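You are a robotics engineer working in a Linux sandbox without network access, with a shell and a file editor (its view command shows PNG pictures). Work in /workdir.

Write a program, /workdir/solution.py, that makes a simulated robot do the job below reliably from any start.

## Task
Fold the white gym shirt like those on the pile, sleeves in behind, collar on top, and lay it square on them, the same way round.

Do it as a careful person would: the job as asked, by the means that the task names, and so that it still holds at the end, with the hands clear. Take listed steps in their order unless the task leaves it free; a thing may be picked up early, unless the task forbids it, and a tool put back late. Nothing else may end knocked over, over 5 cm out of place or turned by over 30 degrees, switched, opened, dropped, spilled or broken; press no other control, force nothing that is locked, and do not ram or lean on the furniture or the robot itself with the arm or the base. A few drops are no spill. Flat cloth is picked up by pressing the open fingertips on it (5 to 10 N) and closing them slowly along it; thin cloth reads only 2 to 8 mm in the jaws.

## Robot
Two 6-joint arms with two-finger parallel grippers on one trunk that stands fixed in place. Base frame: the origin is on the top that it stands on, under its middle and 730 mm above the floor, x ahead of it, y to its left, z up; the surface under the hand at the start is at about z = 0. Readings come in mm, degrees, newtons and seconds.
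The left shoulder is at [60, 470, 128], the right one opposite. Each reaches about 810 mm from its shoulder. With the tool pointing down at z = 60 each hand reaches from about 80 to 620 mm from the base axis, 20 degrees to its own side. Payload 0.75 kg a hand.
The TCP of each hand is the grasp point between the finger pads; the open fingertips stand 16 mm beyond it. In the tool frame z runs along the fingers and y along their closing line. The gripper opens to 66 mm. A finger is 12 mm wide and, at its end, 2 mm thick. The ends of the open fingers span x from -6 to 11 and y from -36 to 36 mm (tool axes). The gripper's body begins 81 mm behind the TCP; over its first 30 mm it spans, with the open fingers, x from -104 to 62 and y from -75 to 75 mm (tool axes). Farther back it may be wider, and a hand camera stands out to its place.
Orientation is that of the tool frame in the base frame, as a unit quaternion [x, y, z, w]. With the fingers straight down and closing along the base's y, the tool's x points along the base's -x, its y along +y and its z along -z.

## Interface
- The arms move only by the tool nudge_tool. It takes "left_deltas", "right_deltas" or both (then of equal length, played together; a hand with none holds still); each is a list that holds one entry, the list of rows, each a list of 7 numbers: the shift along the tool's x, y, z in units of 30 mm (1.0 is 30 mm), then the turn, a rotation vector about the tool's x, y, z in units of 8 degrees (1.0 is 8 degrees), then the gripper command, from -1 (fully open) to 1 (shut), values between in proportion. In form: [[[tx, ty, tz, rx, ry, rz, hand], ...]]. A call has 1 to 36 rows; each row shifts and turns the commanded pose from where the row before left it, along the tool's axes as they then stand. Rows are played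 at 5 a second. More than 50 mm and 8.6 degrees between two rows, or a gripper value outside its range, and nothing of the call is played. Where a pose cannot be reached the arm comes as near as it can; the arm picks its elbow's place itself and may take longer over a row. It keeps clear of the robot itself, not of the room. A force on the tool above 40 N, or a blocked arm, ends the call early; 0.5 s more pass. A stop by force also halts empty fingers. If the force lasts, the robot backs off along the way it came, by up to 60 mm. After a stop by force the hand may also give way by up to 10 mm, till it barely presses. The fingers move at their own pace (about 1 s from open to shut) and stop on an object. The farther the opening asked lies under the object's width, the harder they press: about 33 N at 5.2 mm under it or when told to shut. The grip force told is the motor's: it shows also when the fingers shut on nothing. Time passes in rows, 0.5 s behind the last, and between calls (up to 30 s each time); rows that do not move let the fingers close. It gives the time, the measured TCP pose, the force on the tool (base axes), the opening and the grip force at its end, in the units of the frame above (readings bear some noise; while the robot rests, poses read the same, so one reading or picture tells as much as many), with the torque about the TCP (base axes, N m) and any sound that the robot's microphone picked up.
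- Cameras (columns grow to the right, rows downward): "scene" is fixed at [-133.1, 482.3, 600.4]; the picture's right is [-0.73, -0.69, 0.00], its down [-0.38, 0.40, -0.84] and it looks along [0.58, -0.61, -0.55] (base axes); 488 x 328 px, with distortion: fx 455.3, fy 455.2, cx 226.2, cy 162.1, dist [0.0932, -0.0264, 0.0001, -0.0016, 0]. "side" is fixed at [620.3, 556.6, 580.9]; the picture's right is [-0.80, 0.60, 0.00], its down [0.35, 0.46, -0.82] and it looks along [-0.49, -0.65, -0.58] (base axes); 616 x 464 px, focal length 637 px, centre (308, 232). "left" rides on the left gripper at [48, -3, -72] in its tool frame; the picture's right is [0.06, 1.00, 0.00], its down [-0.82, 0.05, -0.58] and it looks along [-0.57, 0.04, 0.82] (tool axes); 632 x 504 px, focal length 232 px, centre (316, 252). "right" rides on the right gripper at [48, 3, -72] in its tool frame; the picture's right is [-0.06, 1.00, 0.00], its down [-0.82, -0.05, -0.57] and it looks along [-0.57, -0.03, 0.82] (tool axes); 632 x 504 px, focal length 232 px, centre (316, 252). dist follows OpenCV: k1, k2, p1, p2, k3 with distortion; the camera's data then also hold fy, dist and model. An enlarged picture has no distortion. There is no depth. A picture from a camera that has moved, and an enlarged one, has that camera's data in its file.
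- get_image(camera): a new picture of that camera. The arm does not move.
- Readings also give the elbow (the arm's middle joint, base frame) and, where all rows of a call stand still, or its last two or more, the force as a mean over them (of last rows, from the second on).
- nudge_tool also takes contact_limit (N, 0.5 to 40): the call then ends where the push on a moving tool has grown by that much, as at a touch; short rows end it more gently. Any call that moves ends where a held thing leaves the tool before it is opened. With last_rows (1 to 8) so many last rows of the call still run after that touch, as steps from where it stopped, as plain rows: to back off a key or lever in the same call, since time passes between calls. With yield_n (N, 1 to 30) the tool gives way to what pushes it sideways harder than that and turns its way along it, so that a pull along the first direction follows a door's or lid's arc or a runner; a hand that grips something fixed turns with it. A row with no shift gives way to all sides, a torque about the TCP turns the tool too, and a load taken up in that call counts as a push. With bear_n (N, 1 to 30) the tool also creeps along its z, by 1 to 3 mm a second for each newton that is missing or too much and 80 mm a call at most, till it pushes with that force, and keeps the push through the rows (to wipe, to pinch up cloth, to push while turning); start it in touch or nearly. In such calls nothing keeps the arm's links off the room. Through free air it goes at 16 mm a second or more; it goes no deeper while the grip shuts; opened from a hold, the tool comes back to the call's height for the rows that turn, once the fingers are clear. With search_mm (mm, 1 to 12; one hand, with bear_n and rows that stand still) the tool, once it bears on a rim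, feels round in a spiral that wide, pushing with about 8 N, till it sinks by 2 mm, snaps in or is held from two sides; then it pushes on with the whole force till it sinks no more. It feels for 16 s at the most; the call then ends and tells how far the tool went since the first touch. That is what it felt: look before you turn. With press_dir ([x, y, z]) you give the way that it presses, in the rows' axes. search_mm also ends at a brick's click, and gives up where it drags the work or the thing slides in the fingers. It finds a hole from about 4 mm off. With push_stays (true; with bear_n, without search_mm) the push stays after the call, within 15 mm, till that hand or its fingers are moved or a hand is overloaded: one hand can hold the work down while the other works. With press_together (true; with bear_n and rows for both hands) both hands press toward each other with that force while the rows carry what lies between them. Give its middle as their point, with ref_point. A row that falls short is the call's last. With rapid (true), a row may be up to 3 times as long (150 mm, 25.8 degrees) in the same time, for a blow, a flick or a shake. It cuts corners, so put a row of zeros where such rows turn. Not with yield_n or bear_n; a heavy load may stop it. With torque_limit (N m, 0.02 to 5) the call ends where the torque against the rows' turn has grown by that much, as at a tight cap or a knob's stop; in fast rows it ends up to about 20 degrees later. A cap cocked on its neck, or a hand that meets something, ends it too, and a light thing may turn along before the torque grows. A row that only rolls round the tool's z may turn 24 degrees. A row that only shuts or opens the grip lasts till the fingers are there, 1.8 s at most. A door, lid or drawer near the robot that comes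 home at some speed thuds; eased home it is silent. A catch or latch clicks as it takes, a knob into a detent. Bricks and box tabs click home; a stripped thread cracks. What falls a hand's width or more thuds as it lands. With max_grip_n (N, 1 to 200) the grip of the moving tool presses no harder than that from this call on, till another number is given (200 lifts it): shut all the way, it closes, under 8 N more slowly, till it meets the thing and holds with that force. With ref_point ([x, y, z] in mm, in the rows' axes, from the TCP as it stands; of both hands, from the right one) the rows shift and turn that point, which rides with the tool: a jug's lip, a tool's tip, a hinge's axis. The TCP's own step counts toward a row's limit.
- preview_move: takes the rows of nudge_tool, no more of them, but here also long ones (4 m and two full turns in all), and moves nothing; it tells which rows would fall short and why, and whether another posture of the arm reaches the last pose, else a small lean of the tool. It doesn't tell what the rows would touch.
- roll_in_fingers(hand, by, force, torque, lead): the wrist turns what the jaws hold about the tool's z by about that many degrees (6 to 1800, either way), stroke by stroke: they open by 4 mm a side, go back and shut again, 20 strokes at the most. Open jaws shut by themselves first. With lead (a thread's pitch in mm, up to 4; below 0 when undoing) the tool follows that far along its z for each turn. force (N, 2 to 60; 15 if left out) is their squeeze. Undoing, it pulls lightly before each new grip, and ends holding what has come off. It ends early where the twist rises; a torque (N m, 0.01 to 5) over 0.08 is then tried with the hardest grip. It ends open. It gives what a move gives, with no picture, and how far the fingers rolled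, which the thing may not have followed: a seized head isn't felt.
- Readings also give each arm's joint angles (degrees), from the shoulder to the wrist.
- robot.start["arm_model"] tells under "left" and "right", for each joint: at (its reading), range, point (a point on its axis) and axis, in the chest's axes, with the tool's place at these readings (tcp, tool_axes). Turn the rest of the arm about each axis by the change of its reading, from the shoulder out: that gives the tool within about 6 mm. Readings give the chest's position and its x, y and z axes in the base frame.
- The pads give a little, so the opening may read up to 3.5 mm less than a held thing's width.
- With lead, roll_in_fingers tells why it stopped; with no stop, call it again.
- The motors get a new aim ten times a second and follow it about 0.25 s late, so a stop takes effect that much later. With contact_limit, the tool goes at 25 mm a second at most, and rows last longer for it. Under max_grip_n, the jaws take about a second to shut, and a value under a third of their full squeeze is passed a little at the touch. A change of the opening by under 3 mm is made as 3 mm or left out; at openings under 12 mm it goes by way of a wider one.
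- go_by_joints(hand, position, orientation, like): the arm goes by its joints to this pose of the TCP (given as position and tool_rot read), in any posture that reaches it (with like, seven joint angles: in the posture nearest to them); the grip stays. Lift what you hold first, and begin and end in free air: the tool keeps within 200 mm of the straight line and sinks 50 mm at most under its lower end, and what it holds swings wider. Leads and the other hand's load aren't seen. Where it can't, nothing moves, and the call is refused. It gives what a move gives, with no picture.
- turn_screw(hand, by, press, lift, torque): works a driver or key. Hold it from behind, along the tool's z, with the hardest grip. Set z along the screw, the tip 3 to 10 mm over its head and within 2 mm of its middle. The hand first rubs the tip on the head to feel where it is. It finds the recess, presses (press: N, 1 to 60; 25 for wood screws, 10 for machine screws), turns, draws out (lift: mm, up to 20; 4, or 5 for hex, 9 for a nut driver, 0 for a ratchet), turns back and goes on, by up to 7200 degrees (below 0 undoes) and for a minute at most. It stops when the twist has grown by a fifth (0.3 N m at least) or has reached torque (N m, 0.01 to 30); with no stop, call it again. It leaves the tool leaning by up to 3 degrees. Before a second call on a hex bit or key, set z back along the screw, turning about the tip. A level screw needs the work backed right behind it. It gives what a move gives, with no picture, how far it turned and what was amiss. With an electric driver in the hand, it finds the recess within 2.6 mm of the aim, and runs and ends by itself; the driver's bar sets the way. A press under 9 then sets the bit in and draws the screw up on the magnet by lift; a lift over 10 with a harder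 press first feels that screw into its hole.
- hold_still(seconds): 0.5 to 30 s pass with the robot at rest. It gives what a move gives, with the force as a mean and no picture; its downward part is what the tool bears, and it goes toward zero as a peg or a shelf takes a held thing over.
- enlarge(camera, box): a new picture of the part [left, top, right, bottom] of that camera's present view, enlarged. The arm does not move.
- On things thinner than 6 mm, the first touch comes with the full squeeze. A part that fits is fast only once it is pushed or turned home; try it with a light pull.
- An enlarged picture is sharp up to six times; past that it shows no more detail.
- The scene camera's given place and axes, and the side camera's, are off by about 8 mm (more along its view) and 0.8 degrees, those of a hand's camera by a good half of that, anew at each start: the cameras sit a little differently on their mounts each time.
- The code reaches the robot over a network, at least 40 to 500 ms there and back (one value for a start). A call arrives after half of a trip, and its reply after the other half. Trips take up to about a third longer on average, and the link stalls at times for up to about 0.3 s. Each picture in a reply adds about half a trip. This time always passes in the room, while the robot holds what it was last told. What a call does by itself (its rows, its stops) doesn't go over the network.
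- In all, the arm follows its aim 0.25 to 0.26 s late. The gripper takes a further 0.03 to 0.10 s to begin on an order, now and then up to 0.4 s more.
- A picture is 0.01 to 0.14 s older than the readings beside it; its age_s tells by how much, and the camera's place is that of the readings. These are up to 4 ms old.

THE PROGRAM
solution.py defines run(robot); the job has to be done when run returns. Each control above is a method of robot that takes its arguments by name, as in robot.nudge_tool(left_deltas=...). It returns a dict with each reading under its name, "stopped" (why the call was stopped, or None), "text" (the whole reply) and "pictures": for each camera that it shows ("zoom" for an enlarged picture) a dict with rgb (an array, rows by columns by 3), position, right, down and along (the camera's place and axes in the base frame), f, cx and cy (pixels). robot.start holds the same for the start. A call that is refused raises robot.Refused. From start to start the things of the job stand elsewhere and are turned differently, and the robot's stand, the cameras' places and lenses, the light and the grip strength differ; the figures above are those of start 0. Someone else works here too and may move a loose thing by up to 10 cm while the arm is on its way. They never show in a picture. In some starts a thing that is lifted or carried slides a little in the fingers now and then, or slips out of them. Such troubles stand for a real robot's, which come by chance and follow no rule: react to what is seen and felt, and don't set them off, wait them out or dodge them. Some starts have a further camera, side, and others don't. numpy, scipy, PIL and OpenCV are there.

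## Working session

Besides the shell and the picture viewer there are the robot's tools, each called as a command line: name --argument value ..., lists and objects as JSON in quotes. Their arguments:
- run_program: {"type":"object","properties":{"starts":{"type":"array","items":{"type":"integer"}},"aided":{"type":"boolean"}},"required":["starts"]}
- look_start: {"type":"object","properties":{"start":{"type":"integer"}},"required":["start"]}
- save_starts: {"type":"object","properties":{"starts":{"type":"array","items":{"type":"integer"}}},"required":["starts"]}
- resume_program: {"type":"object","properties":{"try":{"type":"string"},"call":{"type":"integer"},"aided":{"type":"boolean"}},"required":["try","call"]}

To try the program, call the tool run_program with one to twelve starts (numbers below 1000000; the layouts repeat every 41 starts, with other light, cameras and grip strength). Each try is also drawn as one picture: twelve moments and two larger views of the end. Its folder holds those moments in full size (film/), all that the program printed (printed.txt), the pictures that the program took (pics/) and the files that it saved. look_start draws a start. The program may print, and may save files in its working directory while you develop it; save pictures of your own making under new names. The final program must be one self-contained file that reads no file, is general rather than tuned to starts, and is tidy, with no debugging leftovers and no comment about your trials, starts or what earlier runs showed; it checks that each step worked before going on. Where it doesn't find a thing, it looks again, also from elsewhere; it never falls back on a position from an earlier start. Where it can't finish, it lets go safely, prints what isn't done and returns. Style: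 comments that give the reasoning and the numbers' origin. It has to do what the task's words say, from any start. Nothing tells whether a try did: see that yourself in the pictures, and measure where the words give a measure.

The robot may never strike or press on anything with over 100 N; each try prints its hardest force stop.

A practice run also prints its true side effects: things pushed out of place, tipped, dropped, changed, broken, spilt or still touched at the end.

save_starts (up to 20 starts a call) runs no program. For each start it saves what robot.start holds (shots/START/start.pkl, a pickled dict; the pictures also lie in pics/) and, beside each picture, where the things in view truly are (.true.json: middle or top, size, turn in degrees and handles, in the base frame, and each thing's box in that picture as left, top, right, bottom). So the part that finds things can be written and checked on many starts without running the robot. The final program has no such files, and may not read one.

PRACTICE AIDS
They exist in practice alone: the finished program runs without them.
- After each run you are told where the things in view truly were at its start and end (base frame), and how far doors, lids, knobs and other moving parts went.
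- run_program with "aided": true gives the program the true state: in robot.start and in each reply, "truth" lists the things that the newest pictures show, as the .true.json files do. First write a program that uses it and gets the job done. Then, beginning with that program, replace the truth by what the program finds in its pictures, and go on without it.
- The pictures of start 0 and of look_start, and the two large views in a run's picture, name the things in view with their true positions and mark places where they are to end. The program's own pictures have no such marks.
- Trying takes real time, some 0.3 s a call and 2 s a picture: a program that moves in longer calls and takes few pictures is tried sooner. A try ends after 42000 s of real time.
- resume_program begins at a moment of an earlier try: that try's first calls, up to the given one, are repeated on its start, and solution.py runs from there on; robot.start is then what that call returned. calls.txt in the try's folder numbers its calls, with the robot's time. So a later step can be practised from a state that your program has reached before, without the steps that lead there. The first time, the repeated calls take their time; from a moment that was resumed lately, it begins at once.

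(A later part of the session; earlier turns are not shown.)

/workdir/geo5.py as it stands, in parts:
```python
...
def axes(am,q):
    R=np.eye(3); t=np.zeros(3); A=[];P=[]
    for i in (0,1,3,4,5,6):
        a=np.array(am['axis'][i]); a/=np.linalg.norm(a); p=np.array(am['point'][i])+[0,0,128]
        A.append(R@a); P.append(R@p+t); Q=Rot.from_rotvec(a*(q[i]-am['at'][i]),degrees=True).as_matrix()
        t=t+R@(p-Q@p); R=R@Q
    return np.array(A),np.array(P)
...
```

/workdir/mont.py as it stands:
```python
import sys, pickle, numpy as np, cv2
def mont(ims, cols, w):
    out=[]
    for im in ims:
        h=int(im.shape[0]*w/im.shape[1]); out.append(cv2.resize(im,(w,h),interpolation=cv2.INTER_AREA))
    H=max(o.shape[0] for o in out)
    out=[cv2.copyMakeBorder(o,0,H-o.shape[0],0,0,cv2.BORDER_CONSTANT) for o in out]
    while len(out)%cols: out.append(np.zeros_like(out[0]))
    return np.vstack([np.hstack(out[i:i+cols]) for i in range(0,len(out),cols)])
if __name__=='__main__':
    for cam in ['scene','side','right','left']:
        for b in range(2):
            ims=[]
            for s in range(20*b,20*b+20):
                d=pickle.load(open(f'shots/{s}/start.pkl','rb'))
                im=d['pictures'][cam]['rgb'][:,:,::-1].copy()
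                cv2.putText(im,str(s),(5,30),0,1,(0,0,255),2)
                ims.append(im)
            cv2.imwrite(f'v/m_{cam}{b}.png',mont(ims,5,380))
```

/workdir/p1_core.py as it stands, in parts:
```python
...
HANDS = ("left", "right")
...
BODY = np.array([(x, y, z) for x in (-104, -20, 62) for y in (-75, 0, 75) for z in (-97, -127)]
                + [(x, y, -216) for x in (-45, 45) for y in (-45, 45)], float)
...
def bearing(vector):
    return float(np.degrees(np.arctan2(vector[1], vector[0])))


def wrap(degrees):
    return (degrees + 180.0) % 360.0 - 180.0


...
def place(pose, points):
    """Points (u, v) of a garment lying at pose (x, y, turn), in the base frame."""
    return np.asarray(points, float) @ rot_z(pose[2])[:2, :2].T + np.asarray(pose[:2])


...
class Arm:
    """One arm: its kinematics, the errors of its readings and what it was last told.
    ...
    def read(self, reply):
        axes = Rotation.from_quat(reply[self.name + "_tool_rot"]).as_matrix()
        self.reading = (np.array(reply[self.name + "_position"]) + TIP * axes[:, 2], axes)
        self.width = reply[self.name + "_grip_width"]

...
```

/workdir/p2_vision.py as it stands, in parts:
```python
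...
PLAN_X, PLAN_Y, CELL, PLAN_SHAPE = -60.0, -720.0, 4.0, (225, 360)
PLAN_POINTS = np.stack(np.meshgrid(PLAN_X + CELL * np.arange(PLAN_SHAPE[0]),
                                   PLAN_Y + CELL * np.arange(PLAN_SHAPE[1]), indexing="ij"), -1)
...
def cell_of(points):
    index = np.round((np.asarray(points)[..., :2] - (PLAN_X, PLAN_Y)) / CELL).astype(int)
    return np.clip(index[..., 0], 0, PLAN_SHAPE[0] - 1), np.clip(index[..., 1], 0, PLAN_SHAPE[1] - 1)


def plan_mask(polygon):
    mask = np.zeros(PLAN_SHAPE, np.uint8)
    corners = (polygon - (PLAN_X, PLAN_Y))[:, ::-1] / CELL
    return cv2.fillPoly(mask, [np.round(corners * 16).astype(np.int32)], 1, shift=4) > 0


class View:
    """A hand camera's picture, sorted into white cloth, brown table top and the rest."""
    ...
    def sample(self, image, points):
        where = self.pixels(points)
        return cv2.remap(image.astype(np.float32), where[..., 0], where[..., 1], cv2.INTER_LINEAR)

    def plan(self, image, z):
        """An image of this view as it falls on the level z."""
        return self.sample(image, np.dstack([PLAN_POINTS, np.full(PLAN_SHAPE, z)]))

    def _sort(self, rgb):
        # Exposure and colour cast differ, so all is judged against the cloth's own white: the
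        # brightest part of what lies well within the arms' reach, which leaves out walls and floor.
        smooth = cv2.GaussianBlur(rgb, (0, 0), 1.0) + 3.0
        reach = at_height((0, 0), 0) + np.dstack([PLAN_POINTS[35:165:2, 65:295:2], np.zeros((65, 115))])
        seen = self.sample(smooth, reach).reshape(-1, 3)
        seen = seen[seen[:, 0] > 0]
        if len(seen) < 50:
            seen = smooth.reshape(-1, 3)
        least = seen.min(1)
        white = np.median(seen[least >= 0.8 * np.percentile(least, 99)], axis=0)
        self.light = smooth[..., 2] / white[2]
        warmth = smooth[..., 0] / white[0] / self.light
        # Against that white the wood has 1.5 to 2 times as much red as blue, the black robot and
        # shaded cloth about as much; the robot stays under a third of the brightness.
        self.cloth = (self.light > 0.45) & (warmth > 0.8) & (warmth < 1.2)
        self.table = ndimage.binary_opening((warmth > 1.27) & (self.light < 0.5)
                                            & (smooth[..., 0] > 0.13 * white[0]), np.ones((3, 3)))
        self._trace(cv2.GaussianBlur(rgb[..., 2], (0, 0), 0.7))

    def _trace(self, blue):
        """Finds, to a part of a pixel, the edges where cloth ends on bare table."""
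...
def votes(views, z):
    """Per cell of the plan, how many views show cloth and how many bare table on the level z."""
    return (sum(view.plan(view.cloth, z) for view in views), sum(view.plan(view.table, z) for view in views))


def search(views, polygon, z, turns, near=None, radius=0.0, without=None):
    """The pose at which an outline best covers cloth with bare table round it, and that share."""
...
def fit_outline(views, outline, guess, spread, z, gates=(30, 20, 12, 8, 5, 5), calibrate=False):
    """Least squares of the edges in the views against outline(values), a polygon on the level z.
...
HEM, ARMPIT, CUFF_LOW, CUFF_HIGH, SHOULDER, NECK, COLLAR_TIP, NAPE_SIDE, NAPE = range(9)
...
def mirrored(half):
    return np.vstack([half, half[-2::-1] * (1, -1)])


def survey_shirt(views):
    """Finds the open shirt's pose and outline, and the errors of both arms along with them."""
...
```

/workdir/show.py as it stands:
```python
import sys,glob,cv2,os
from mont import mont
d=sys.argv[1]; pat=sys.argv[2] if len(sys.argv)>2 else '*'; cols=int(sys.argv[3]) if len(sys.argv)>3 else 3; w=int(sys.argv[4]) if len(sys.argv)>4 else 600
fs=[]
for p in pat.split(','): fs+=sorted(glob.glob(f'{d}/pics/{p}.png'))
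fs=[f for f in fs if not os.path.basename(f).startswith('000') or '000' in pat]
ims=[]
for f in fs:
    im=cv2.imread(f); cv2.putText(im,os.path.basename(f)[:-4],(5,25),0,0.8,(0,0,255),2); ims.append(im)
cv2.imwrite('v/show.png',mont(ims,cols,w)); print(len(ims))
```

run_program --starts '[34,32,17,10,12,14,36,24,26,1,3,29]' --aided true

```text
start 34: the program ran to its end; ended at 26 s after 18 calls; force stops 0; side effects: none; picture: runs/009_start34/film.png
truly, at the start (base frame, mm): white gym shirt middle [378.0, 128.0, 2.0], its own corners (two of the hem, then the upper outer ends) [[140.0, -30.0, 2.0], [153.0, 303.0, 2.0], [503.0, 376.0, 3.0], [483.0, -129.0, 3.0]], the middle of its top edge [581.0, 120.0, 2.0], 100% lying open; folded gym shirt middle [211.0, -167.0, 31.0], turned -68.0 degrees; folded gym shirt middle [224.0, -169.0, 10.0], turned -71.0 degrees; peg basket middle [362.0, 570.0, 35.0], turned -90.0 degrees
truly, at the end (base frame, mm): white gym shirt middle [378.0, 128.0, 2.0], its own corners (two of the hem, then the upper outer ends) [[140.0, -30.0, 2.0], [153.0, 303.0, 2.0], [503.0, 376.0, 3.0], [483.0, -129.0, 3.0]], the middle of its top edge [581.0, 120.0, 2.0], 100% lying open; folded gym shirt middle [211.0, -167.0, 31.0], turned -68.0 degrees; folded gym shirt middle [224.0, -169.0, 10.0], turned -71.0 degrees; peg basket middle [362.0, 570.0, 35.0], turned -90.0 degrees

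start 32: the program ran to its end; ended at 25 s after 18 calls; force stops 0; side effects: none; picture: runs/009_start32/film.png
truly, at the start (base frame, mm): white gym shirt middle [380.0, 185.0, 2.0], its own corners (two of the hem, then the upper outer ends) [[195.0, -33.0, 2.0], [115.0, 290.0, 2.0], [431.0, 457.0, 3.0], [552.0, -33.0, 3.0]], the middle of its top edge [577.0, 233.0, 2.0], 100% lying open; folded gym shirt middle [168.0, -194.0, 31.0], turned -120.0 degrees; peg basket middle [312.0, 570.0, 35.0], turned -90.0 degrees; folded gym shirt middle [171.0, -202.0, 10.0], turned -122.0 degrees
truly, at the end (base frame, mm): white gym shirt middle [380.0, 185.0, 2.0], its own corners (two of the hem, then the upper outer ends) [[195.0, -33.0, 2.0], [115.0, 290.0, 2.0], [431.0, 457.0, 3.0], [552.0, -33.0, 3.0]], the middle of its top edge [577.0, 233.0, 2.0], 100% lying open; folded gym shirt middle [168.0, -194.0, 31.0], turned -120.0 degrees; folded gym shirt middle [171.0, -202.0, 10.0], turned -122.0 degrees; peg basket middle [312.0, 570.0, 35.0], turned -90.0 degrees

start 17: the program ran to its end; ended at 26 s after 18 calls; force stops 0; side effects: none; picture: runs/009_start17/film.png
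truly, at the start (base frame, mm): white gym shirt middle [290.0, 126.0, 2.0], its own corners (two of the hem, then the upper outer ends) [[83.0, -70.0, 2.0], [38.0, 260.0, 2.0], [370.0, 391.0, 3.0], [437.0, -109.0, 3.0]], the middle of its top edge [491.0, 153.0, 2.0], 100% lying open; peg basket middle [312.0, 570.0, 35.0], turned -90.0 degrees; folded gym shirt middle [139.0, -260.0, 31.0], turned -98.0 degrees; folded gym shirt middle [148.0, -276.0, 10.0], turned -101.0 degrees
truly, at the end (base frame, mm): white gym shirt middle [290.0, 126.0, 2.0], its own corners (two of the hem, then the upper outer ends) [[83.0, -70.0, 2.0], [38.0, 260.0, 2.0], [370.0, 391.0, 3.0], [437.0, -109.0, 3.0]], the middle of its top edge [491.0, 153.0, 2.0], 100% lying open; folded gym shirt middle [139.0, -260.0, 31.0], turned -98.0 degrees; folded gym shirt middle [148.0, -276.0, 10.0], turned -101.0 degrees; peg basket middle [312.0, 570.0, 35.0], turned -90.0 degrees

start 10: the program ran to its end; ended at 20 s after 18 calls; force stops 0; side effects: none; picture: runs/009_start10/film.png
truly, at the start (base frame, mm): white gym shirt middle [414.0, 177.0, 2.0], its own corners (two of the hem, then the upper outer ends) [[208.0, -20.0, 2.0], [162.0, 309.0, 2.0], [493.0, 443.0, 3.0], [563.0, -57.0, 3.0]], the middle of its top edge [615.0, 205.0, 2.0], 100% lying open; folded gym shirt middle [238.0, -241.0, 31.0], turned -109.0 degrees; peg basket middle [362.0, 570.0, 35.0], turned -90.0 degrees; folded gym shirt middle [244.0, -250.0, 10.0], turned -112.0 degrees
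truly, at the end (base frame, mm): white gym shirt middle [414.0, 177.0, 2.0], its own corners (two of the hem, then the upper outer ends) [[208.0, -20.0, 2.0], [162.0, 309.0, 2.0], [493.0, 443.0, 3.0], [563.0, -57.0, 3.0]], the middle of its top edge [615.0, 205.0, 2.0], 100% lying open; folded gym shirt middle [238.0, -241.0, 31.0], turned -109.0 degrees; folded gym shirt middle [244.0, -250.0, 10.0], turned -112.0 degrees; peg basket middle [362.0, 570.0, 35.0], turned -90.0 degrees

start 12: the program ran to its end; ended at 21 s after 18 calls; force stops 0; side effects: none; picture: runs/009_start12/film.png
truly, at the start (base frame, mm): white gym shirt middle [365.0, 170.0, 2.0], its own corners (two of the hem, then the upper outer ends) [[207.0, -67.0, 2.0], [89.0, 245.0, 2.0], [383.0, 447.0, 3.0], [561.0, -26.0, 3.0]], the middle of its top edge [555.0, 242.0, 2.0], 100% lying open; peg basket middle [312.0, 570.0, 35.0], turned -90.0 degrees; folded gym shirt middle [259.0, -235.0, 31.0], turned -82.0 degrees; folded gym shirt middle [273.0, -236.0, 10.0], turned -84.0 degrees
truly, at the end (base frame, mm): white gym shirt middle [365.0, 170.0, 2.0], its own corners (two of the hem, then the upper outer ends) [[207.0, -67.0, 2.0], [89.0, 245.0, 2.0], [383.0, 447.0, 3.0], [561.0, -26.0, 3.0]], the middle of its top edge [555.0, 242.0, 2.0], 100% lying open; folded gym shirt middle [259.0, -235.0, 31.0], turned -82.0 degrees; folded gym shirt middle [273.0, -236.0, 10.0], turned -84.0 degrees; peg basket middle [312.0, 570.0, 35.0], turned -90.0 degrees

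start 14: the program ran to its end; ended at 21 s after 18 calls; force stops 0; side effects: none; picture: runs/009_start14/film.png
truly, at the start (base frame, mm): white gym shirt middle [347.0, 102.0, 2.0], its own corners (two of the hem, then the upper outer ends) [[95.0, -31.0, 2.0], [140.0, 299.0, 2.0], [495.0, 337.0, 3.0], [426.0, -163.0, 3.0]], the middle of its top edge [548.0, 75.0, 2.0], 100% lying open; folded gym shirt middle [246.0, -242.0, 31.0], turned -67.0 degrees; folded gym shirt middle [259.0, -245.0, 10.0], turned -70.0 degrees; peg basket middle [362.0, 520.0, 35.0], turned -90.0 degrees
truly, at the end (base frame, mm): white gym shirt middle [347.0, 102.0, 2.0], its own corners (two of the hem, then the upper outer ends) [[95.0, -31.0, 2.0], [140.0, 299.0, 2.0], [495.0, 337.0, 3.0], [426.0, -163.0, 3.0]], the middle of its top edge [548.0, 75.0, 2.0], 100% lying open; folded gym shirt middle [246.0, -242.0, 31.0], turned -67.0 degrees; folded gym shirt middle [259.0, -245.0, 10.0], turned -70.0 degrees; peg basket middle [362.0, 520.0, 35.0], turned -90.0 degrees

start 36: the program ran to its end; ended at 24 s after 18 calls; force stops 0; side effects: none; picture: runs/009_start36/film.png
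truly, at the start (base frame, mm): white gym shirt middle [342.0, 80.0, 2.0], its own corners (two of the hem, then the upper outer ends) [[121.0, -101.0, 2.0], [101.0, 231.0, 2.0], [441.0, 338.0, 3.0], [470.0, -165.0, 2.0]], the middle of its top edge [545.0, 92.0, 2.0], 100% lying open; folded gym shirt middle [210.0, -239.0, 31.0], turned -62.0 degrees; folded gym shirt middle [222.0, -244.0, 10.0], turned -64.0 degrees; peg basket middle [362.0, 520.0, 35.0], turned -90.0 degrees
truly, at the end (base frame, mm): white gym shirt middle [342.0, 80.0, 2.0], its own corners (two of the hem, then the upper outer ends) [[121.0, -101.0, 2.0], [101.0, 231.0, 2.0], [441.0, 338.0, 3.0], [470.0, -165.0, 2.0]], the middle of its top edge [545.0, 92.0, 2.0], 100% lying open; folded gym shirt middle [210.0, -239.0, 31.0], turned -62.0 degrees; folded gym shirt middle [222.0, -244.0, 10.0], turned -64.0 degrees; peg basket middle [362.0, 520.0, 35.0], turned -90.0 degrees

start 24: the program ran to its end; ended at 24 s after 18 calls; force stops 0; side effects: none; picture: runs/009_start24/film.png
truly, at the start (base frame, mm): white gym shirt middle [343.0, 118.0, 2.0], its own corners (two of the hem, then the upper outer ends) [[82.0, 2.0, 2.0], [150.0, 328.0, 2.0], [507.0, 342.0, 3.0], [404.0, -153.0, 3.0]], the middle of its top edge [542.0, 77.0, 2.0], 100% lying open; folded gym shirt middle [435.0, -301.0, 31.0], turned -102.0 degrees; folded gym shirt middle [443.0, -314.0, 10.0], turned -104.0 degrees; peg basket middle [362.0, 520.0, 35.0], turned -90.0 degrees
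truly, at the end (base frame, mm): white gym shirt middle [343.0, 118.0, 2.0], its own corners (two of the hem, then the upper outer ends) [[82.0, 2.0, 2.0], [150.0, 328.0, 2.0], [507.0, 342.0, 3.0], [404.0, -153.0, 3.0]], the middle of its top edge [542.0, 77.0, 2.0], 100% lying open; peg basket middle [362.0, 520.0, 35.0], turned -90.0 degrees; folded gym shirt middle [435.0, -301.0, 31.0], turned -102.0 degrees; folded gym shirt middle [443.0, -314.0, 10.0], turned -104.0 degrees

start 26: the program ran to its end; ended at 24 s after 18 calls; force stops 0; side effects: none; picture: runs/009_start26/film.png
truly, at the start (base frame, mm): white gym shirt middle [456.0, 48.0, 2.0], its own corners (two of the hem, then the upper outer ends) [[231.0, -127.0, 2.0], [218.0, 206.0, 2.0], [561.0, 305.0, 3.0], [581.0, -200.0, 3.0]], the middle of its top edge [659.0, 56.0, 2.0], 100% lying open; folded gym shirt middle [398.0, -356.0, 31.0], turned -99.0 degrees; peg basket middle [362.0, 520.0, 35.0], turned -90.0 degrees; folded gym shirt middle [406.0, -371.0, 10.0], turned -102.0 degrees
truly, at the end (base frame, mm): white gym shirt middle [456.0, 48.0, 2.0], its own corners (two of the hem, then the upper outer ends) [[231.0, -127.0, 2.0], [218.0, 206.0, 2.0], [561.0, 305.0, 3.0], [581.0, -200.0, 3.0]], the middle of its top edge [659.0, 56.0, 2.0], 100% lying open; peg basket middle [362.0, 520.0, 35.0], turned -90.0 degrees; folded gym shirt middle [398.0, -356.0, 31.0], turned -99.0 degrees; folded gym shirt middle [406.0, -371.0, 10.0], turned -102.0 degrees

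start 1: the program ran to its end; ended at 24 s after 18 calls; force stops 0; side effects: none; picture: runs/009_start1/film.png
truly, at the start (base frame, mm): white gym shirt middle [416.0, 35.0, 2.0], its own corners (two of the hem, then the upper outer ends) [[214.0, -167.0, 2.0], [161.0, 162.0, 2.0], [488.0, 302.0, 3.0], [570.0, -195.0, 3.0]], the middle of its top edge [616.0, 68.0, 2.0], 100% lying open; peg basket middle [312.0, 470.0, 35.0], turned -90.0 degrees; folded gym shirt middle [399.0, -407.0, 31.0], turned -75.0 degrees; folded gym shirt middle [413.0, -406.0, 10.0], turned -78.0 degrees
truly, at the end (base frame, mm): white gym shirt middle [416.0, 35.0, 2.0], its own corners (two of the hem, then the upper outer ends) [[214.0, -167.0, 2.0], [161.0, 162.0, 2.0], [488.0, 302.0, 3.0], [570.0, -195.0, 3.0]], the middle of its top edge [616.0, 68.0, 2.0], 100% lying open; peg basket middle [312.0, 470.0, 35.0], turned -90.0 degrees

start 3: the program ran to its end; ended at 27 s after 18 calls; force stops 0; side effects: none; picture: runs/009_start3/film.png
truly, at the start (base frame, mm): white gym shirt middle [386.0, 15.0, 2.0], its own corners (two of the hem, then the upper outer ends) [[177.0, -179.0, 2.0], [136.0, 151.0, 2.0], [469.0, 279.0, 3.0], [531.0, -221.0, 3.0]], the middle of its top edge [587.0, 40.0, 2.0], 100% lying open; peg basket middle [312.0, 470.0, 35.0], turned -90.0 degrees; folded gym shirt middle [328.0, -445.0, 31.0], turned -98.0 degrees; folded gym shirt middle [337.0, -460.0, 10.0], turned -100.0 degrees
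truly, at the end (base frame, mm): white gym shirt middle [386.0, 15.0, 2.0], its own corners (two of the hem, then the upper outer ends) [[177.0, -179.0, 2.0], [136.0, 151.0, 2.0], [469.0, 279.0, 3.0], [531.0, -221.0, 3.0]], the middle of its top edge [587.0, 40.0, 2.0], 100% lying open; peg basket middle [312.0, 470.0, 35.0], turned -90.0 degrees

start 29: the program ran to its end; ended at 24 s after 18 calls; force stops 0; side effects: none; picture: runs/009_start29/film.png
truly, at the start (base frame, mm): white gym shirt middle [339.0, 84.0, 2.0], its own corners (two of the hem, then the upper outer ends) [[87.0, -49.0, 2.0], [132.0, 281.0, 2.0], [487.0, 319.0, 3.0], [419.0, -181.0, 3.0]], the middle of its top edge [540.0, 57.0, 2.0], 100% lying open; peg basket middle [362.0, 520.0, 35.0], turned -90.0 degrees; folded gym shirt middle [401.0, -396.0, 31.0], turned -62.0 degrees; folded gym shirt middle [413.0, -401.0, 10.0], turned -65.0 degrees
truly, at the end (base frame, mm): white gym shirt middle [339.0, 84.0, 2.0], its own corners (two of the hem, then the upper outer ends) [[87.0, -49.0, 2.0], [132.0, 281.0, 2.0], [487.0, 319.0, 3.0], [419.0, -181.0, 3.0]], the middle of its top edge [540.0, 57.0, 2.0], 100% lying open; peg basket middle [362.0, 520.0, 35.0], turned -90.0 degrees; folded gym shirt middle [401.0, -396.0, 31.0], turned -62.0 degrees
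```

```bash
cd /workdir && head -32 runs/009_start17/log.txt; tail -1 runs/009_start17/log.txt; python3 show.py runs/009_start17 '*' 4 470
```

```text
  #1 nudge_tool rows=10 {} t=2.8 (+2.8) wall=8
      l tip [232.2 260.1 326. ] err [ 2.2  0.1 -4. ] rot [1.1 0.5 0. ] F [ 1.1 -2.7  2. ] w 65.9
      r tip [ 252.7 -319.3  331. ] err [2.7 0.7 1. ] rot [0.6 0.1 0. ] F [3.5 3.8 3.9] w 65.9
  #2 pic left
  #3 pic right
  #4 nudge_tool rows=12 {} t=6.8 (+4.0) wall=22
      l tip [375.4 330.6 281.3] err [-4.6  0.6  1.3] rot [ 0.2  0.1 -0.1] F [-4.2  1.8 -2.9] w 65.9
      r tip [ 325.8 -235.3  322.9] err [-4.2 -5.3  2.9] rot [ 0.6 -0.  -0. ] F [-5.1 -4.7 -5.7] w 65.9
  #5 pic left
  #6 pic right
  #7 nudge_tool rows=20 {} t=12.5 (+5.7) wall=41
      l tip [330.7 113.3 168. ] err [ 0.7  3.3 -2. ] rot [ 0.6  0.5 -0.2] F [-3.5  5.8 -2.5] w 65.9
      r tip [ 300.8 -351.9  298.5] err [ 0.8 -1.9 -1.5] rot [ 0.4  0.7 -0.4] F [4.9 1.9 6. ] w 65.9
  #8 pic left
  #9 pic right
  #10 nudge_tool rows=9 {} t=15.9 (+3.4) wall=54
      l tip [322.5 294.2 312.5] err [ 2.5 -5.8 -7.5] rot [ 0.5  0.7 -0.6] F [-0.1 -0.5 -2.3] w 65.9
      r tip [ 228.5 -135.6  332.1] err [-1.5 -5.6  2.1] rot [ 0.2  0.1 -0. ] F [-1.6 -6.5 -5.3] w 65.9
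  #11 pic left
  #12 pic right
  #13 nudge_tool rows=16 {} t=20.9 (+5.0) wall=71
      l tip [193.  350.3 221.9] err [3.  0.3 1.9] rot [ 0.4 -0.4  0.7] F [ 2.4 -1.8  2.4] w 65.9
      r tip [377.4 -62.5 203.4] err [-2.6 -2.5  3.4] rot [ 0.1 -0.1 -0.1] F [-6.9 -6.5 -4.2] w 65.9
  #14 pic left
  #15 pic right
  #16 nudge_tool rows=13 {} t=25.1 (+4.2) wall=86
      l tip [394.8 329.4 249.7] err [-5.2 -0.6 -0.3] rot [-0.1  0.3 -0.5] F [-5.2  1.3 -2.3] w 65.9
      r tip [281.2   0.4 172.6] err [1.2 0.4 2.6] rot [ 0.5 -0.3  0.3] F [ -5.6 -11.4  -5.3] w 65.9
  #17 pic left
  #18 pic right
END t=25 wall=91
END t=25 wall=91
12
```

View /workdir/v/show.png

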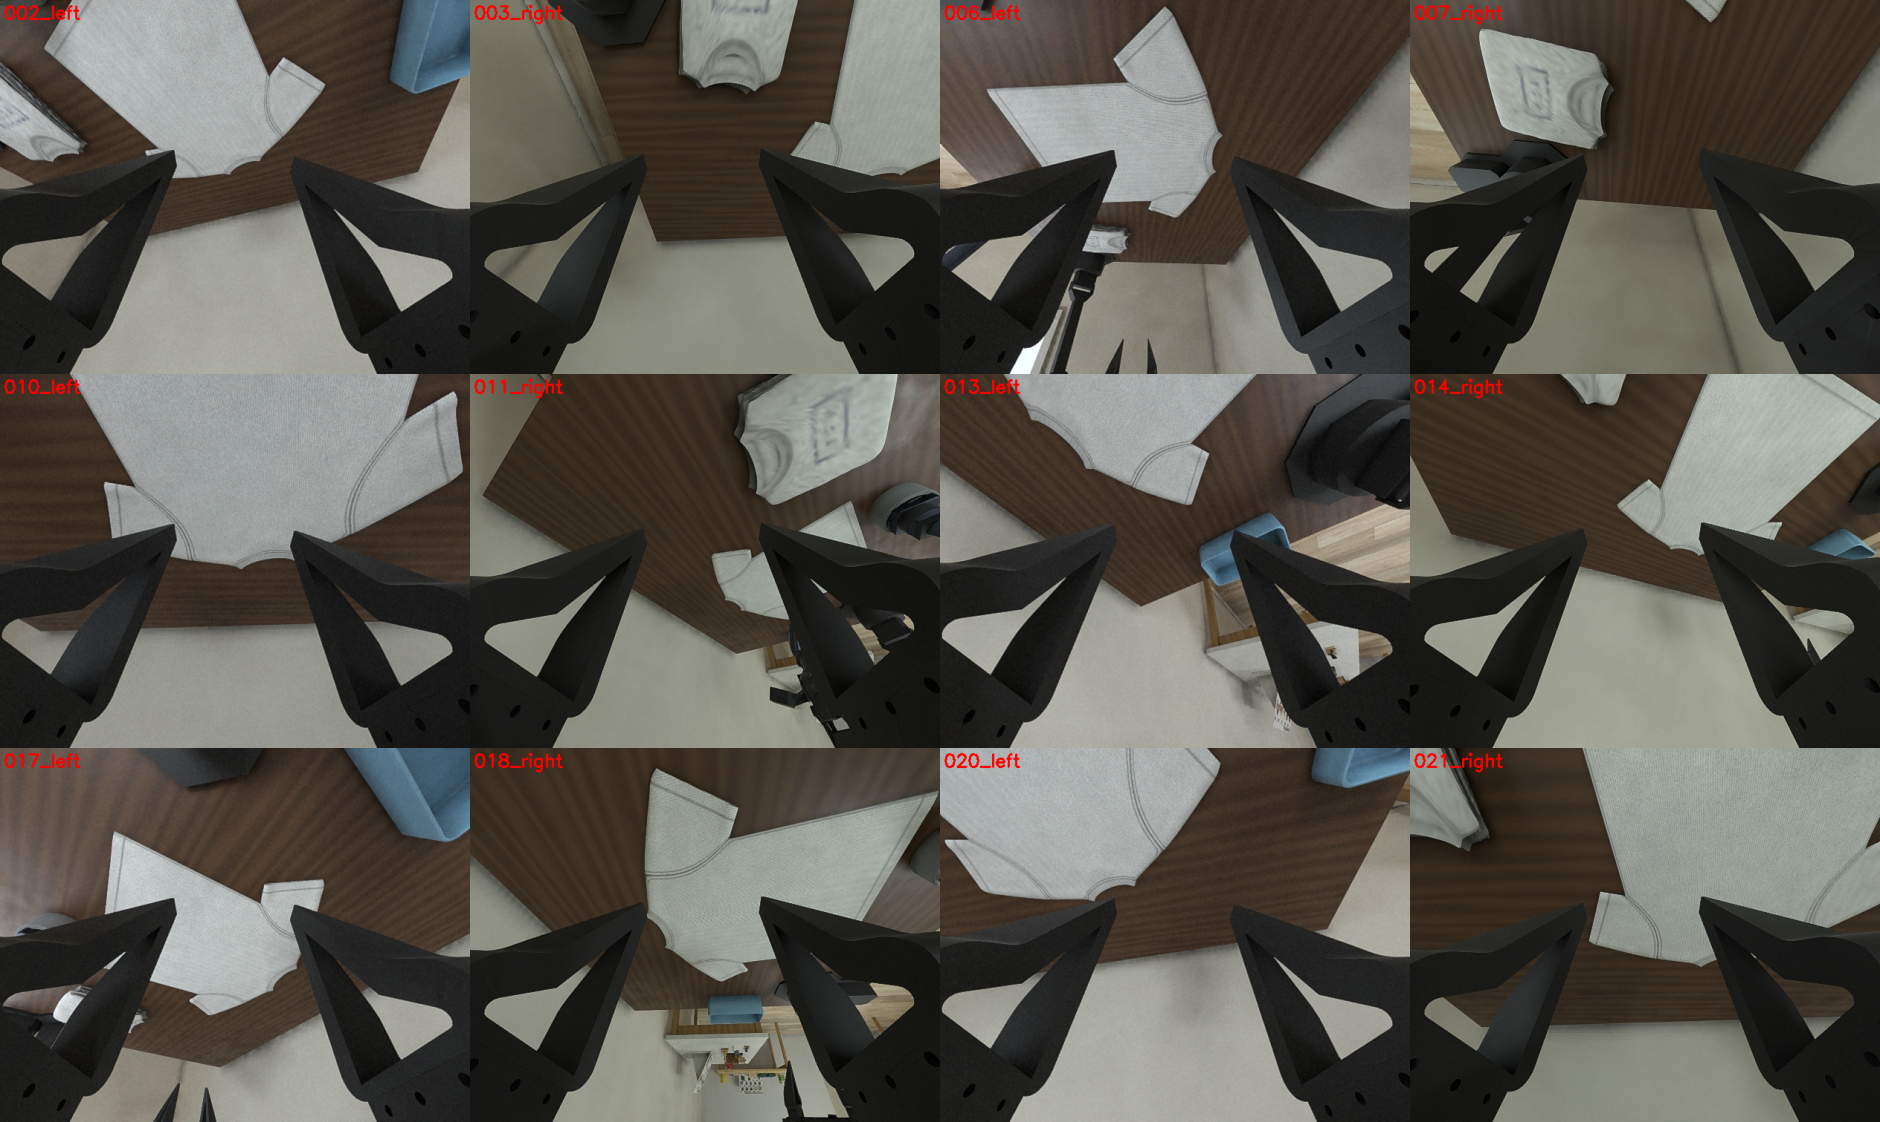

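```bash
cd /workdir && cat > dl.py <<'E'
import pickle,time,glob,json,sys
src=open('p1_core.py').read()+open('p2_vision.py').read()
exec(src)
np.set_printoptions(precision=1,suppress=True,linewidth=200)
from mont import mont
def truth(s):
    th={}
    for f in glob.glob(f'shots/{s%41}/pics/*.true.json'):
        for t in json.load(open(f))['things']: th[(t['name'],tuple(t['centre']))]=t
    t=[t for t in th.values() if 'neck' in t][0]
    oc=np.array(t['own_corners'])[:,:2]; o=(oc[0]+oc[1])/2
    p=max((t for t in th.values() if t['name'].startswith('folded')),key=lambda t:t['centre'][2])
    return np.r_[o,bearing((oc[2]+oc[3])/2-o)],np.r_[p['centre'][:2],p['yaw']+90]
def load(s,run='009'):
    st,pics=pickle.load(open(f'runs/{run}_start{s}/views.pkl','rb'))
    arms={h:Arm(h,st) for h in HANDS}
    views=[View(p,arms[h]) for h,p in pics]
    for v,(h,p) in zip(views,pics): v.rgb=p['rgb']
    return st,arms,views
S=[34, 32, 17, 10, 12, 14, 36, 24, 26, 1, 3, 29]
E
cat > t3.py <<'E'
exec(open('dl.py').read())
ims=[];pi=[]
for s in S:
    st,arms,views=load(s); tp,pp=truth(s)
    t0=time.process_time(); pose,half=survey_shirt(views); print(s,pose-tp,'%.1f'%(time.process_time()-t0),arms['left'].errors,arms['right'].errors)
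    c,tb=votes(views,2); im=np.dstack([np.minimum(c,2)*120,np.minimum(c,2)*120,np.minimum(tb,3)*60+np.minimum(c,1)*60]).astype('u1')[::-1,::-1]; ims.append(im)
    g=np.stack(np.meshgrid(np.arange(150,-150,-1.),np.arange(130,-130,-1.),indexing='ij'),-1)
    P=np.dstack([place(pp,g),np.full(g.shape[:2],42)])
    if len(pi)<12:
      for k in (1,3,5):
        im=views[k].sample(views[k].rgb,P).astype('u1')[...,::-1].copy(); cv2.rectangle(im,(130-94,150-114),(130+94,150+114),(0,0,255),1); pi.append(im)
a=mont(ims,4,390); b=mont(pi,6,260); print(a.shape,b.shape)
cv2.imwrite('v/show.png',np.vstack([a,b]))
E
python3 t3.py; cat mont.py
```

```text
34 [-0.2 -3.3 -0. ] 1.3 [ 1.3 -0.3  0.2 -3.7 -0.5 -1.7 -3.  -0.1 -4.6  0.3 -0.2 -0.1] [ 0.6  0.2  0.  -2.3  0.3  2.2 -1.1  0.5 -2.1  0.3 -0.4  0.1]
32 [ 2.4 -1.1  0.5] 1.2 [ 1.3 -0.  -0.3 -1.6  0.9 -1.3  5.3  0.2 -1.3  0.3  0.2 -0.1] [-0.3  0.1 -0.2  0.9 -0.9  1.6  0.4 -5.3 -1.4 -0.4 -0.6  0.1]
17 [ 4.  -0.8 -0.4] 1.2 [-0.5  0.2 -0.1  0.8 -1.8 -2.2 -0.  -0.2  0.1  0.1 -0.2 -0.1] [-0.7  0.2  0.1 -0.3  0.1  0.7  0.2  2.8 -2.1  0.5 -0.4  0. ]
10 [1.9 1.6 0.3] 1.2 [-0.4  0.1 -0.3  3.   0.5 -0.8 -6.2  2.7 13.3 -0.2 -0.2 -0.1] [ 0.6  0.3 -0.4 -0.8 -1.8 -1.2 -8.2  0.9 -1.4  0.4 -0.4 -0.1]
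12 [7.8 0.6 0.2] 1.3 [ 1.3  0.  -0.  -3.  -2.1  0.2 -4.2 -1.7  8.2  0.1 -0.3  0. ] [-0.8  0.1  0.2  2.4 -2.4  0.3  6.3  0.4 -5.1 -0.5 -0.2  0. ]
14 [-2.9  0.8 -0.2] 1.8 [-0.5 -0.   1.   1.4 -1.3 -2.2 -5.7 -4.4 -0.2 -0.1  0.2 -0.1] [-0.2 -0.  -0.1 -0.3  1.1 -2.9 -3.7 -0.5  2.5  0.2 -0.6 -0.1]
36 [ 3.6  0.1 -0. ] 1.3 [-0.2  0.2  0.2  0.9 -1.3  3.7 -6.1 -0.9 -0.2 -0.4 -0.4  0.2] [ 0.2 -0.2 -0.2 -0.6 -0.9 -0.6 -2.   0.1  5.3 -0.1  0.1 -0. ]
24 [ 7.2 -2.8 -0.9] 1.3 [ 0.3  0.  -0.3 -3.4 -2.8 -0.4  2.9 -3.5 -2.8  0.   0.2  0. ] [-1.2  0.1  0.5 -0.2  0.8 -0.1 -2.3  4.   2.2  0.4  0.1 -0. ]
26 [-6.   1.6  0.2] 1.2 [ 0.1 -0.1  0.7  0.3  0.9 -0.2 -4.3 -1.3 -2.6 -0.3  0.2  0. ] [ -0.6  -0.4   0.2   1.8   0.9  -0.3   4.8   3.1 -10.1  -0.   -0.2  -0. ]
1 [1.5 2.4 0.5] 1.3 [-0.3 -0.2  0.8  2.1 -0.6  0.7  0.1 -2.9 -2.2 -0.4 -0.   0.1] [ 0.4  0.3 -0.3  0.4 -1.6 -0.8  1.3 -4.1 -5.7 -0.2 -0.1 -0. ]
3 [-3.5  1.2 -0.7] 1.2 [ 0.1  0.   0.5 -1.5 -0.6 -0.9 -1.7  0.6  1.8 -0.3  0.4 -0. ] [-1.6 -0.2  0.3  2.3  3.1  2.   0.7 -4.8 -0.5 -0.   0.1  0.1]
29 [-0.7 -1.4 -0.1] 1.3 [-0.   0.1 -0.2  0.6  0.8  4.9 -1.2  3.8  7.2 -0.6  0.3  0.2] [-0.6  0.3  0.2  0.6  0.4 -1.  -4.9  2.8 -0.4 -0.6 -0.1 -0.1]
(729, 1560, 3) (600, 1560, 3)
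import sys, pickle, numpy as np, cv2
def mont(ims, cols, w):
    out=[]
    for im in ims:
        h=int(im.shape[0]*w/im.shape[1]); out.append(cv2.resize(im,(w,h),interpolation=cv2.INTER_AREA))
    H=max(o.shape[0] for o in out)
    out=[cv2.copyMakeBorder(o,0,H-o.shape[0],0,0,cv2.BORDER_CONSTANT) for o in out]
    while len(out)%cols: out.append(np.zeros_like(out[0]))
    return np.vstack([np.hstack(out[i:i+cols]) for i in range(0,len(out),cols)])
if __name__=='__main__':
    for cam in ['scene','side','right','left']:
        for b in range(2):
            ims=[]
            for s in range(20*b,20*b+20):
                d=pickle.load(open(f'shots/{s}/start.pkl','rb'))
                im=d['pictures'][cam]['rgb'][:,:,::-1].copy()
                cv2.putText(im,str(s),(5,30),0,1,(0,0,255),2)
                ims.append(im)
            cv2.imwrite(f'v/m_{cam}{b}.png',mont(ims,5,380))
```

View /workdir/v/show.png

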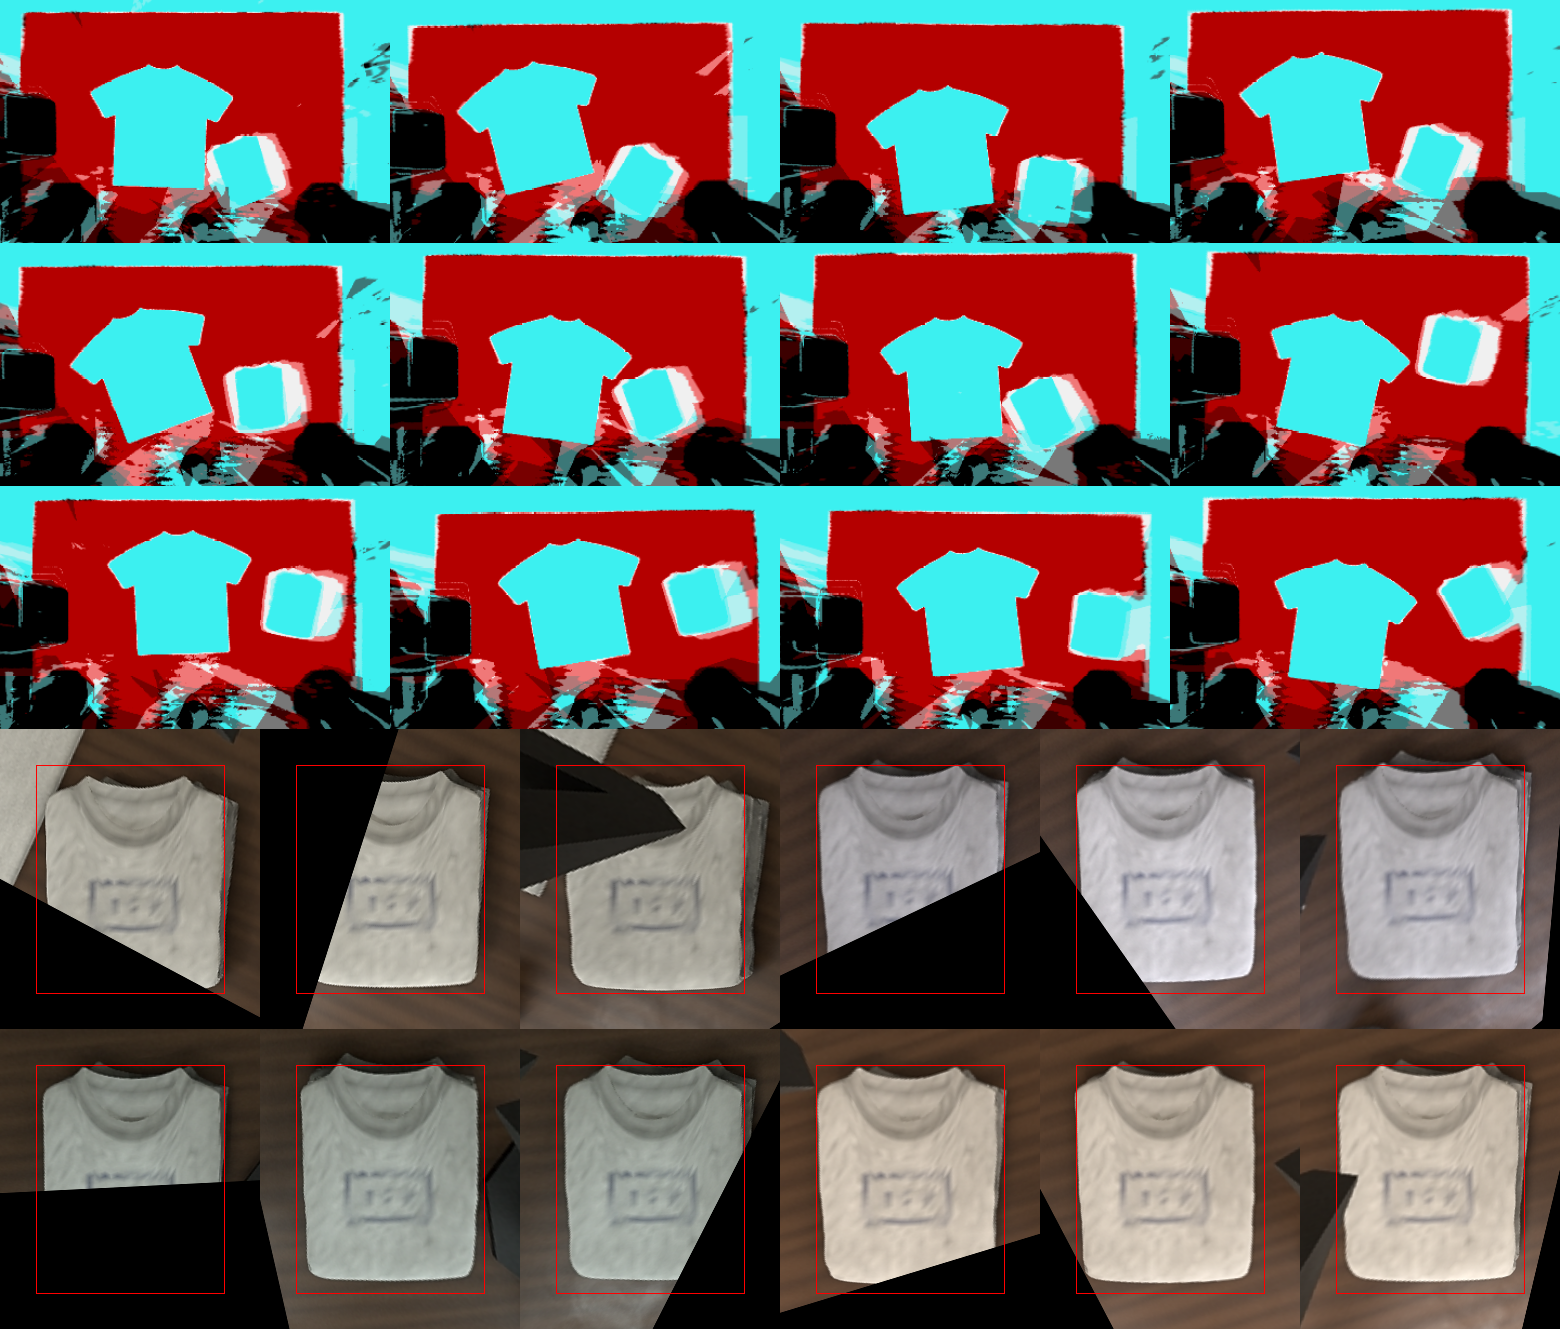

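```bash
cd /workdir && python3 - <<'E'
s=open('p2_vision.py').read()
s=s.replace('''        self._trace(cv2.GaussianBlur(rgb[..., 2], (0, 0), 0.7))
''','''        # Glare turns the wood grey or white but never blue or green: that is some other thing.
        green = smooth[..., 1] / white[1] / (self.light * (1 + warmth) / 2)
        self.thing = ndimage.binary_opening(((warmth < 0.75) | (np.abs(green - 1) > 0.3))
                                            & (smooth / white > 0.2).any(2), np.ones((3, 3)))
        self._trace(cv2.GaussianBlur(rgb[..., 2], (0, 0), 0.7))
''')
s+='''

def folded_outline(half, sides=(None, None), end=(0.0, 0.0)):
    """What is left of the shirt's outline after folding.

    sides holds, for its left and right, None or the fold's distances from the middle at hem and
    shoulder; end holds the u at which each side begins."""
    parts = []
    for side, first in zip(sides, end):
        if side is None:
            parts.append(half)
            continue
        last = np.interp(side[1], half[[NECK, SHOULDER], 1], half[[NECK, SHOULDER], 0])
        parts.append(np.vstack([(first, np.interp(first, (0, last), side)), (last, side[1]), half[NECK:]]))
    return np.vstack([parts[0], parts[1][-2::-1] * (1, -1)])


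def pile_outline(half, length, width):
    """A shirt folded to this size, about its middle."""
    top = half[COLLAR_TIP, 0]
    return folded_outline(half, [(width / 2,) * 2] * 2, (top - length,) * 2) - (top - length / 2, 0)


PILE_TOP = 42.0         # two folded shirts of eight to twelve layers each
PILE_RIM = 34.0         # the rounded rim of the upper one, which makes the pile's outline


def find_pile(views, half, near, radius, size=None, without=None):
    """The pose (middle, turn toward the collar) and the size of the pile's top shirt, or None."""
    # Unless it is known, a shirt folded in half and to a little over half its width is looked for.
    guess = (half[COLLAR_TIP, 0] / 2, 1.1 * half[HEM, 1]) if size is None else size
    pose, cover = search(views, pile_outline(half, *guess), PILE_RIM, np.arange(0, 180, 6), near, radius, without)
    if cover < 0.3:
        return None
    # The neck's ribbing and opening make the collar's end the darker one.
    patch = np.stack(np.meshgrid(np.linspace(0.25, 0.37, 6) * guess[0], np.linspace(-30, 30, 12)), -1)
    darker = 0.0
    for view in views:
        ends = [np.dstack([place(pose, way * patch), np.full(patch.shape[:2], PILE_TOP)]) for way in (1, -1)]
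        if min(view.sample(view.cloth, end).mean() for end in ends) > 0.7:
            darker += view.sample(view.light, ends[1]).mean() - view.sample(view.light, ends[0]).mean()
    pose[2] = wrap(pose[2] + (0 if darker > 0 else 180))
    give = 10.0 if size is None else 0.1
    values, borne = fit_outline(views, lambda p: place(p, pile_outline(half, *p[3:])), np.r_[pose, guess],
                                np.array([50, 50, 20, give, give]), PILE_RIM, (16, 10, 6, 5))
    print('pile', cover, darker, borne)
    return (values[:3], values[3:]) if borne > 0.4 else None


class Table:
    """Where the table's top is free, and how high all else has to be passed."""

    # The post at the origin and the two arms' feet, with their radii as the pictures show them.
    POST, FOOT = 55.0, 110.0
    THING = 80.0        # pictures from above give no heights: other things count as high as a basket

    def __init__(self, views, shoulders):
        wood = votes(views, 0.0)[1] > 0.5
        labels, count = ndimage.label(ndimage.binary_opening(wood, np.ones((5, 5))))
        largest = labels == 1 + np.argmax(np.bincount(labels.ravel(), minlength=count + 2)[1:])
        corners = np.vstack([PLAN_POINTS[largest]] + [(PLAN_X, s[1]) for s in shoulders])
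        self.top = plan_mask(cv2.convexHull(corners.astype(np.float32))[:, 0])
        self.fixed = np.where(self.top, 0.0, self.THING)
        self.fixed[ndimage.binary_opening((sum(view.plan(view.thing, 0.0) for view in views) > 0.5) & ~wood,
                                          np.ones((3, 3)))] = self.THING
        self.fixed[np.linalg.norm(PLAN_POINTS, axis=2) < self.POST] = 600.0
        for shoulder in shoulders:
            self.fixed[np.linalg.norm(PLAN_POINTS - shoulder[:2], axis=2) < self.FOOT] = self.THING
        self.set_pile(None)

    def set_pile(self, polygon):
        self.height = self.fixed if polygon is None else np.where(plan_mask(polygon), PILE_TOP, self.fixed)
        free = self.height == 0
        self.distance = CELL * (ndimage.distance_transform_edt(free) - ndimage.distance_transform_edt(~free))
        self.height = ndimage.maximum_filter(self.height, 7)

    def room(self, points):
        """Distance to the nearest obstacle; below 0 inside one."""
        return self.distance[cell_of(points)]

    def headroom(self, tip, axes):
        """How far the gripper's body stays over the table and what stands on it."""
        body = tip + BODY @ axes.T
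        return (body[:, 2] - self.height[cell_of(body)]).min()
'''
open('p2_vision.py','w').write(s)
E
cat > t3.py <<'E'
exec(open('dl.py').read())
ims=[];out={}
for s in S:
    st,arms,views=load(s); tp,pp=truth(s)
    pose,half=survey_shirt(views);t0=time.process_time()
    tb=Table(views,[a.shoulder for a in arms.values()])
    wo=ndimage.binary_dilation(plan_mask(place(pose,mirrored(half))),iterations=2)|~tb.top
    pile,size=find_pile(views,half,arms['right'].shoulder[:2],600,without=wo)
    print(s,pile-pp,size,'%.1f'%(time.process_time()-t0))
    tb.set_pile(place(pile,pile_outline(half,*size)))
    out[s]=(pose,half,pile,size,tb.fixed,tb.top,{h:a.errors for h,a in arms.items()})
    im=np.dstack([np.clip(tb.distance,0,255),(tb.distance<0)*200,plan_mask(place(pose,mirrored(half)))*255]).astype('u1')[::-1,::-1]; ims.append(im)
pickle.dump(out,open('v/survey.pkl','wb'))
cv2.imwrite('v/show.png',mont(ims,4,360))
E
python3 t3.py
```

```text
pile 0.7513023854875722 0.45756257 0.9493670886075949
34 [ 0.9 -3.3  0.2] [220.4 181.9] 0.6
pile 0.7739388330913443 -0.8306023 0.9620253164556962
32 [ 4.3 -2.3  2.2] [221.9 181.4] 0.6
pile 0.7449846425072195 -0.5744433 0.8461538461538461
17 [ 3.9 -2.2  0.6] [220.8 180.7] 0.6
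pile 0.7867355096535604 -0.8434618 0.9746835443037974
10 [6.2 0.3 1.3] [221.5 181. ] 0.6
pile 0.8531213995831607 0.7096921 0.9743589743589743
12 [8.7 2.  0.7] [220.2 181.8] 0.6
pile 0.7888020865524872 0.7321307 0.9871794871794872
14 [-1.9  0.2  0.4] [220.2 181.1] 0.6
pile 0.6942343242894374 0.80398595 0.9743589743589743
36 [ 3.9  1.9 -0.1] [219.2 179.9] 0.6
pile 0.8711714586674772 -1.0847337 0.9873417721518988
24 [-4.  -8.  -0.2] [224.  178.8] 0.6
pile 0.8649275304862262 -1.1471877 0.9871794871794872
26 [-7.2  0.7  0.1] [221.5 177.2] 0.6
pile 0.8304936491100994 0.88502115 0.9743589743589743
1 [5.3 3.5 0.5] [220.5 179. ] 0.8
pile 0.7404643566823736 -0.7071622 0.9871794871794872
3 [-8.  -1.   0.1] [221.4 178.1] 0.6
pile 0.7305675458304489 0.89766496 0.9620253164556962
29 [-0.7 -2.2  0.2] [221.7 180.6] 0.6
```

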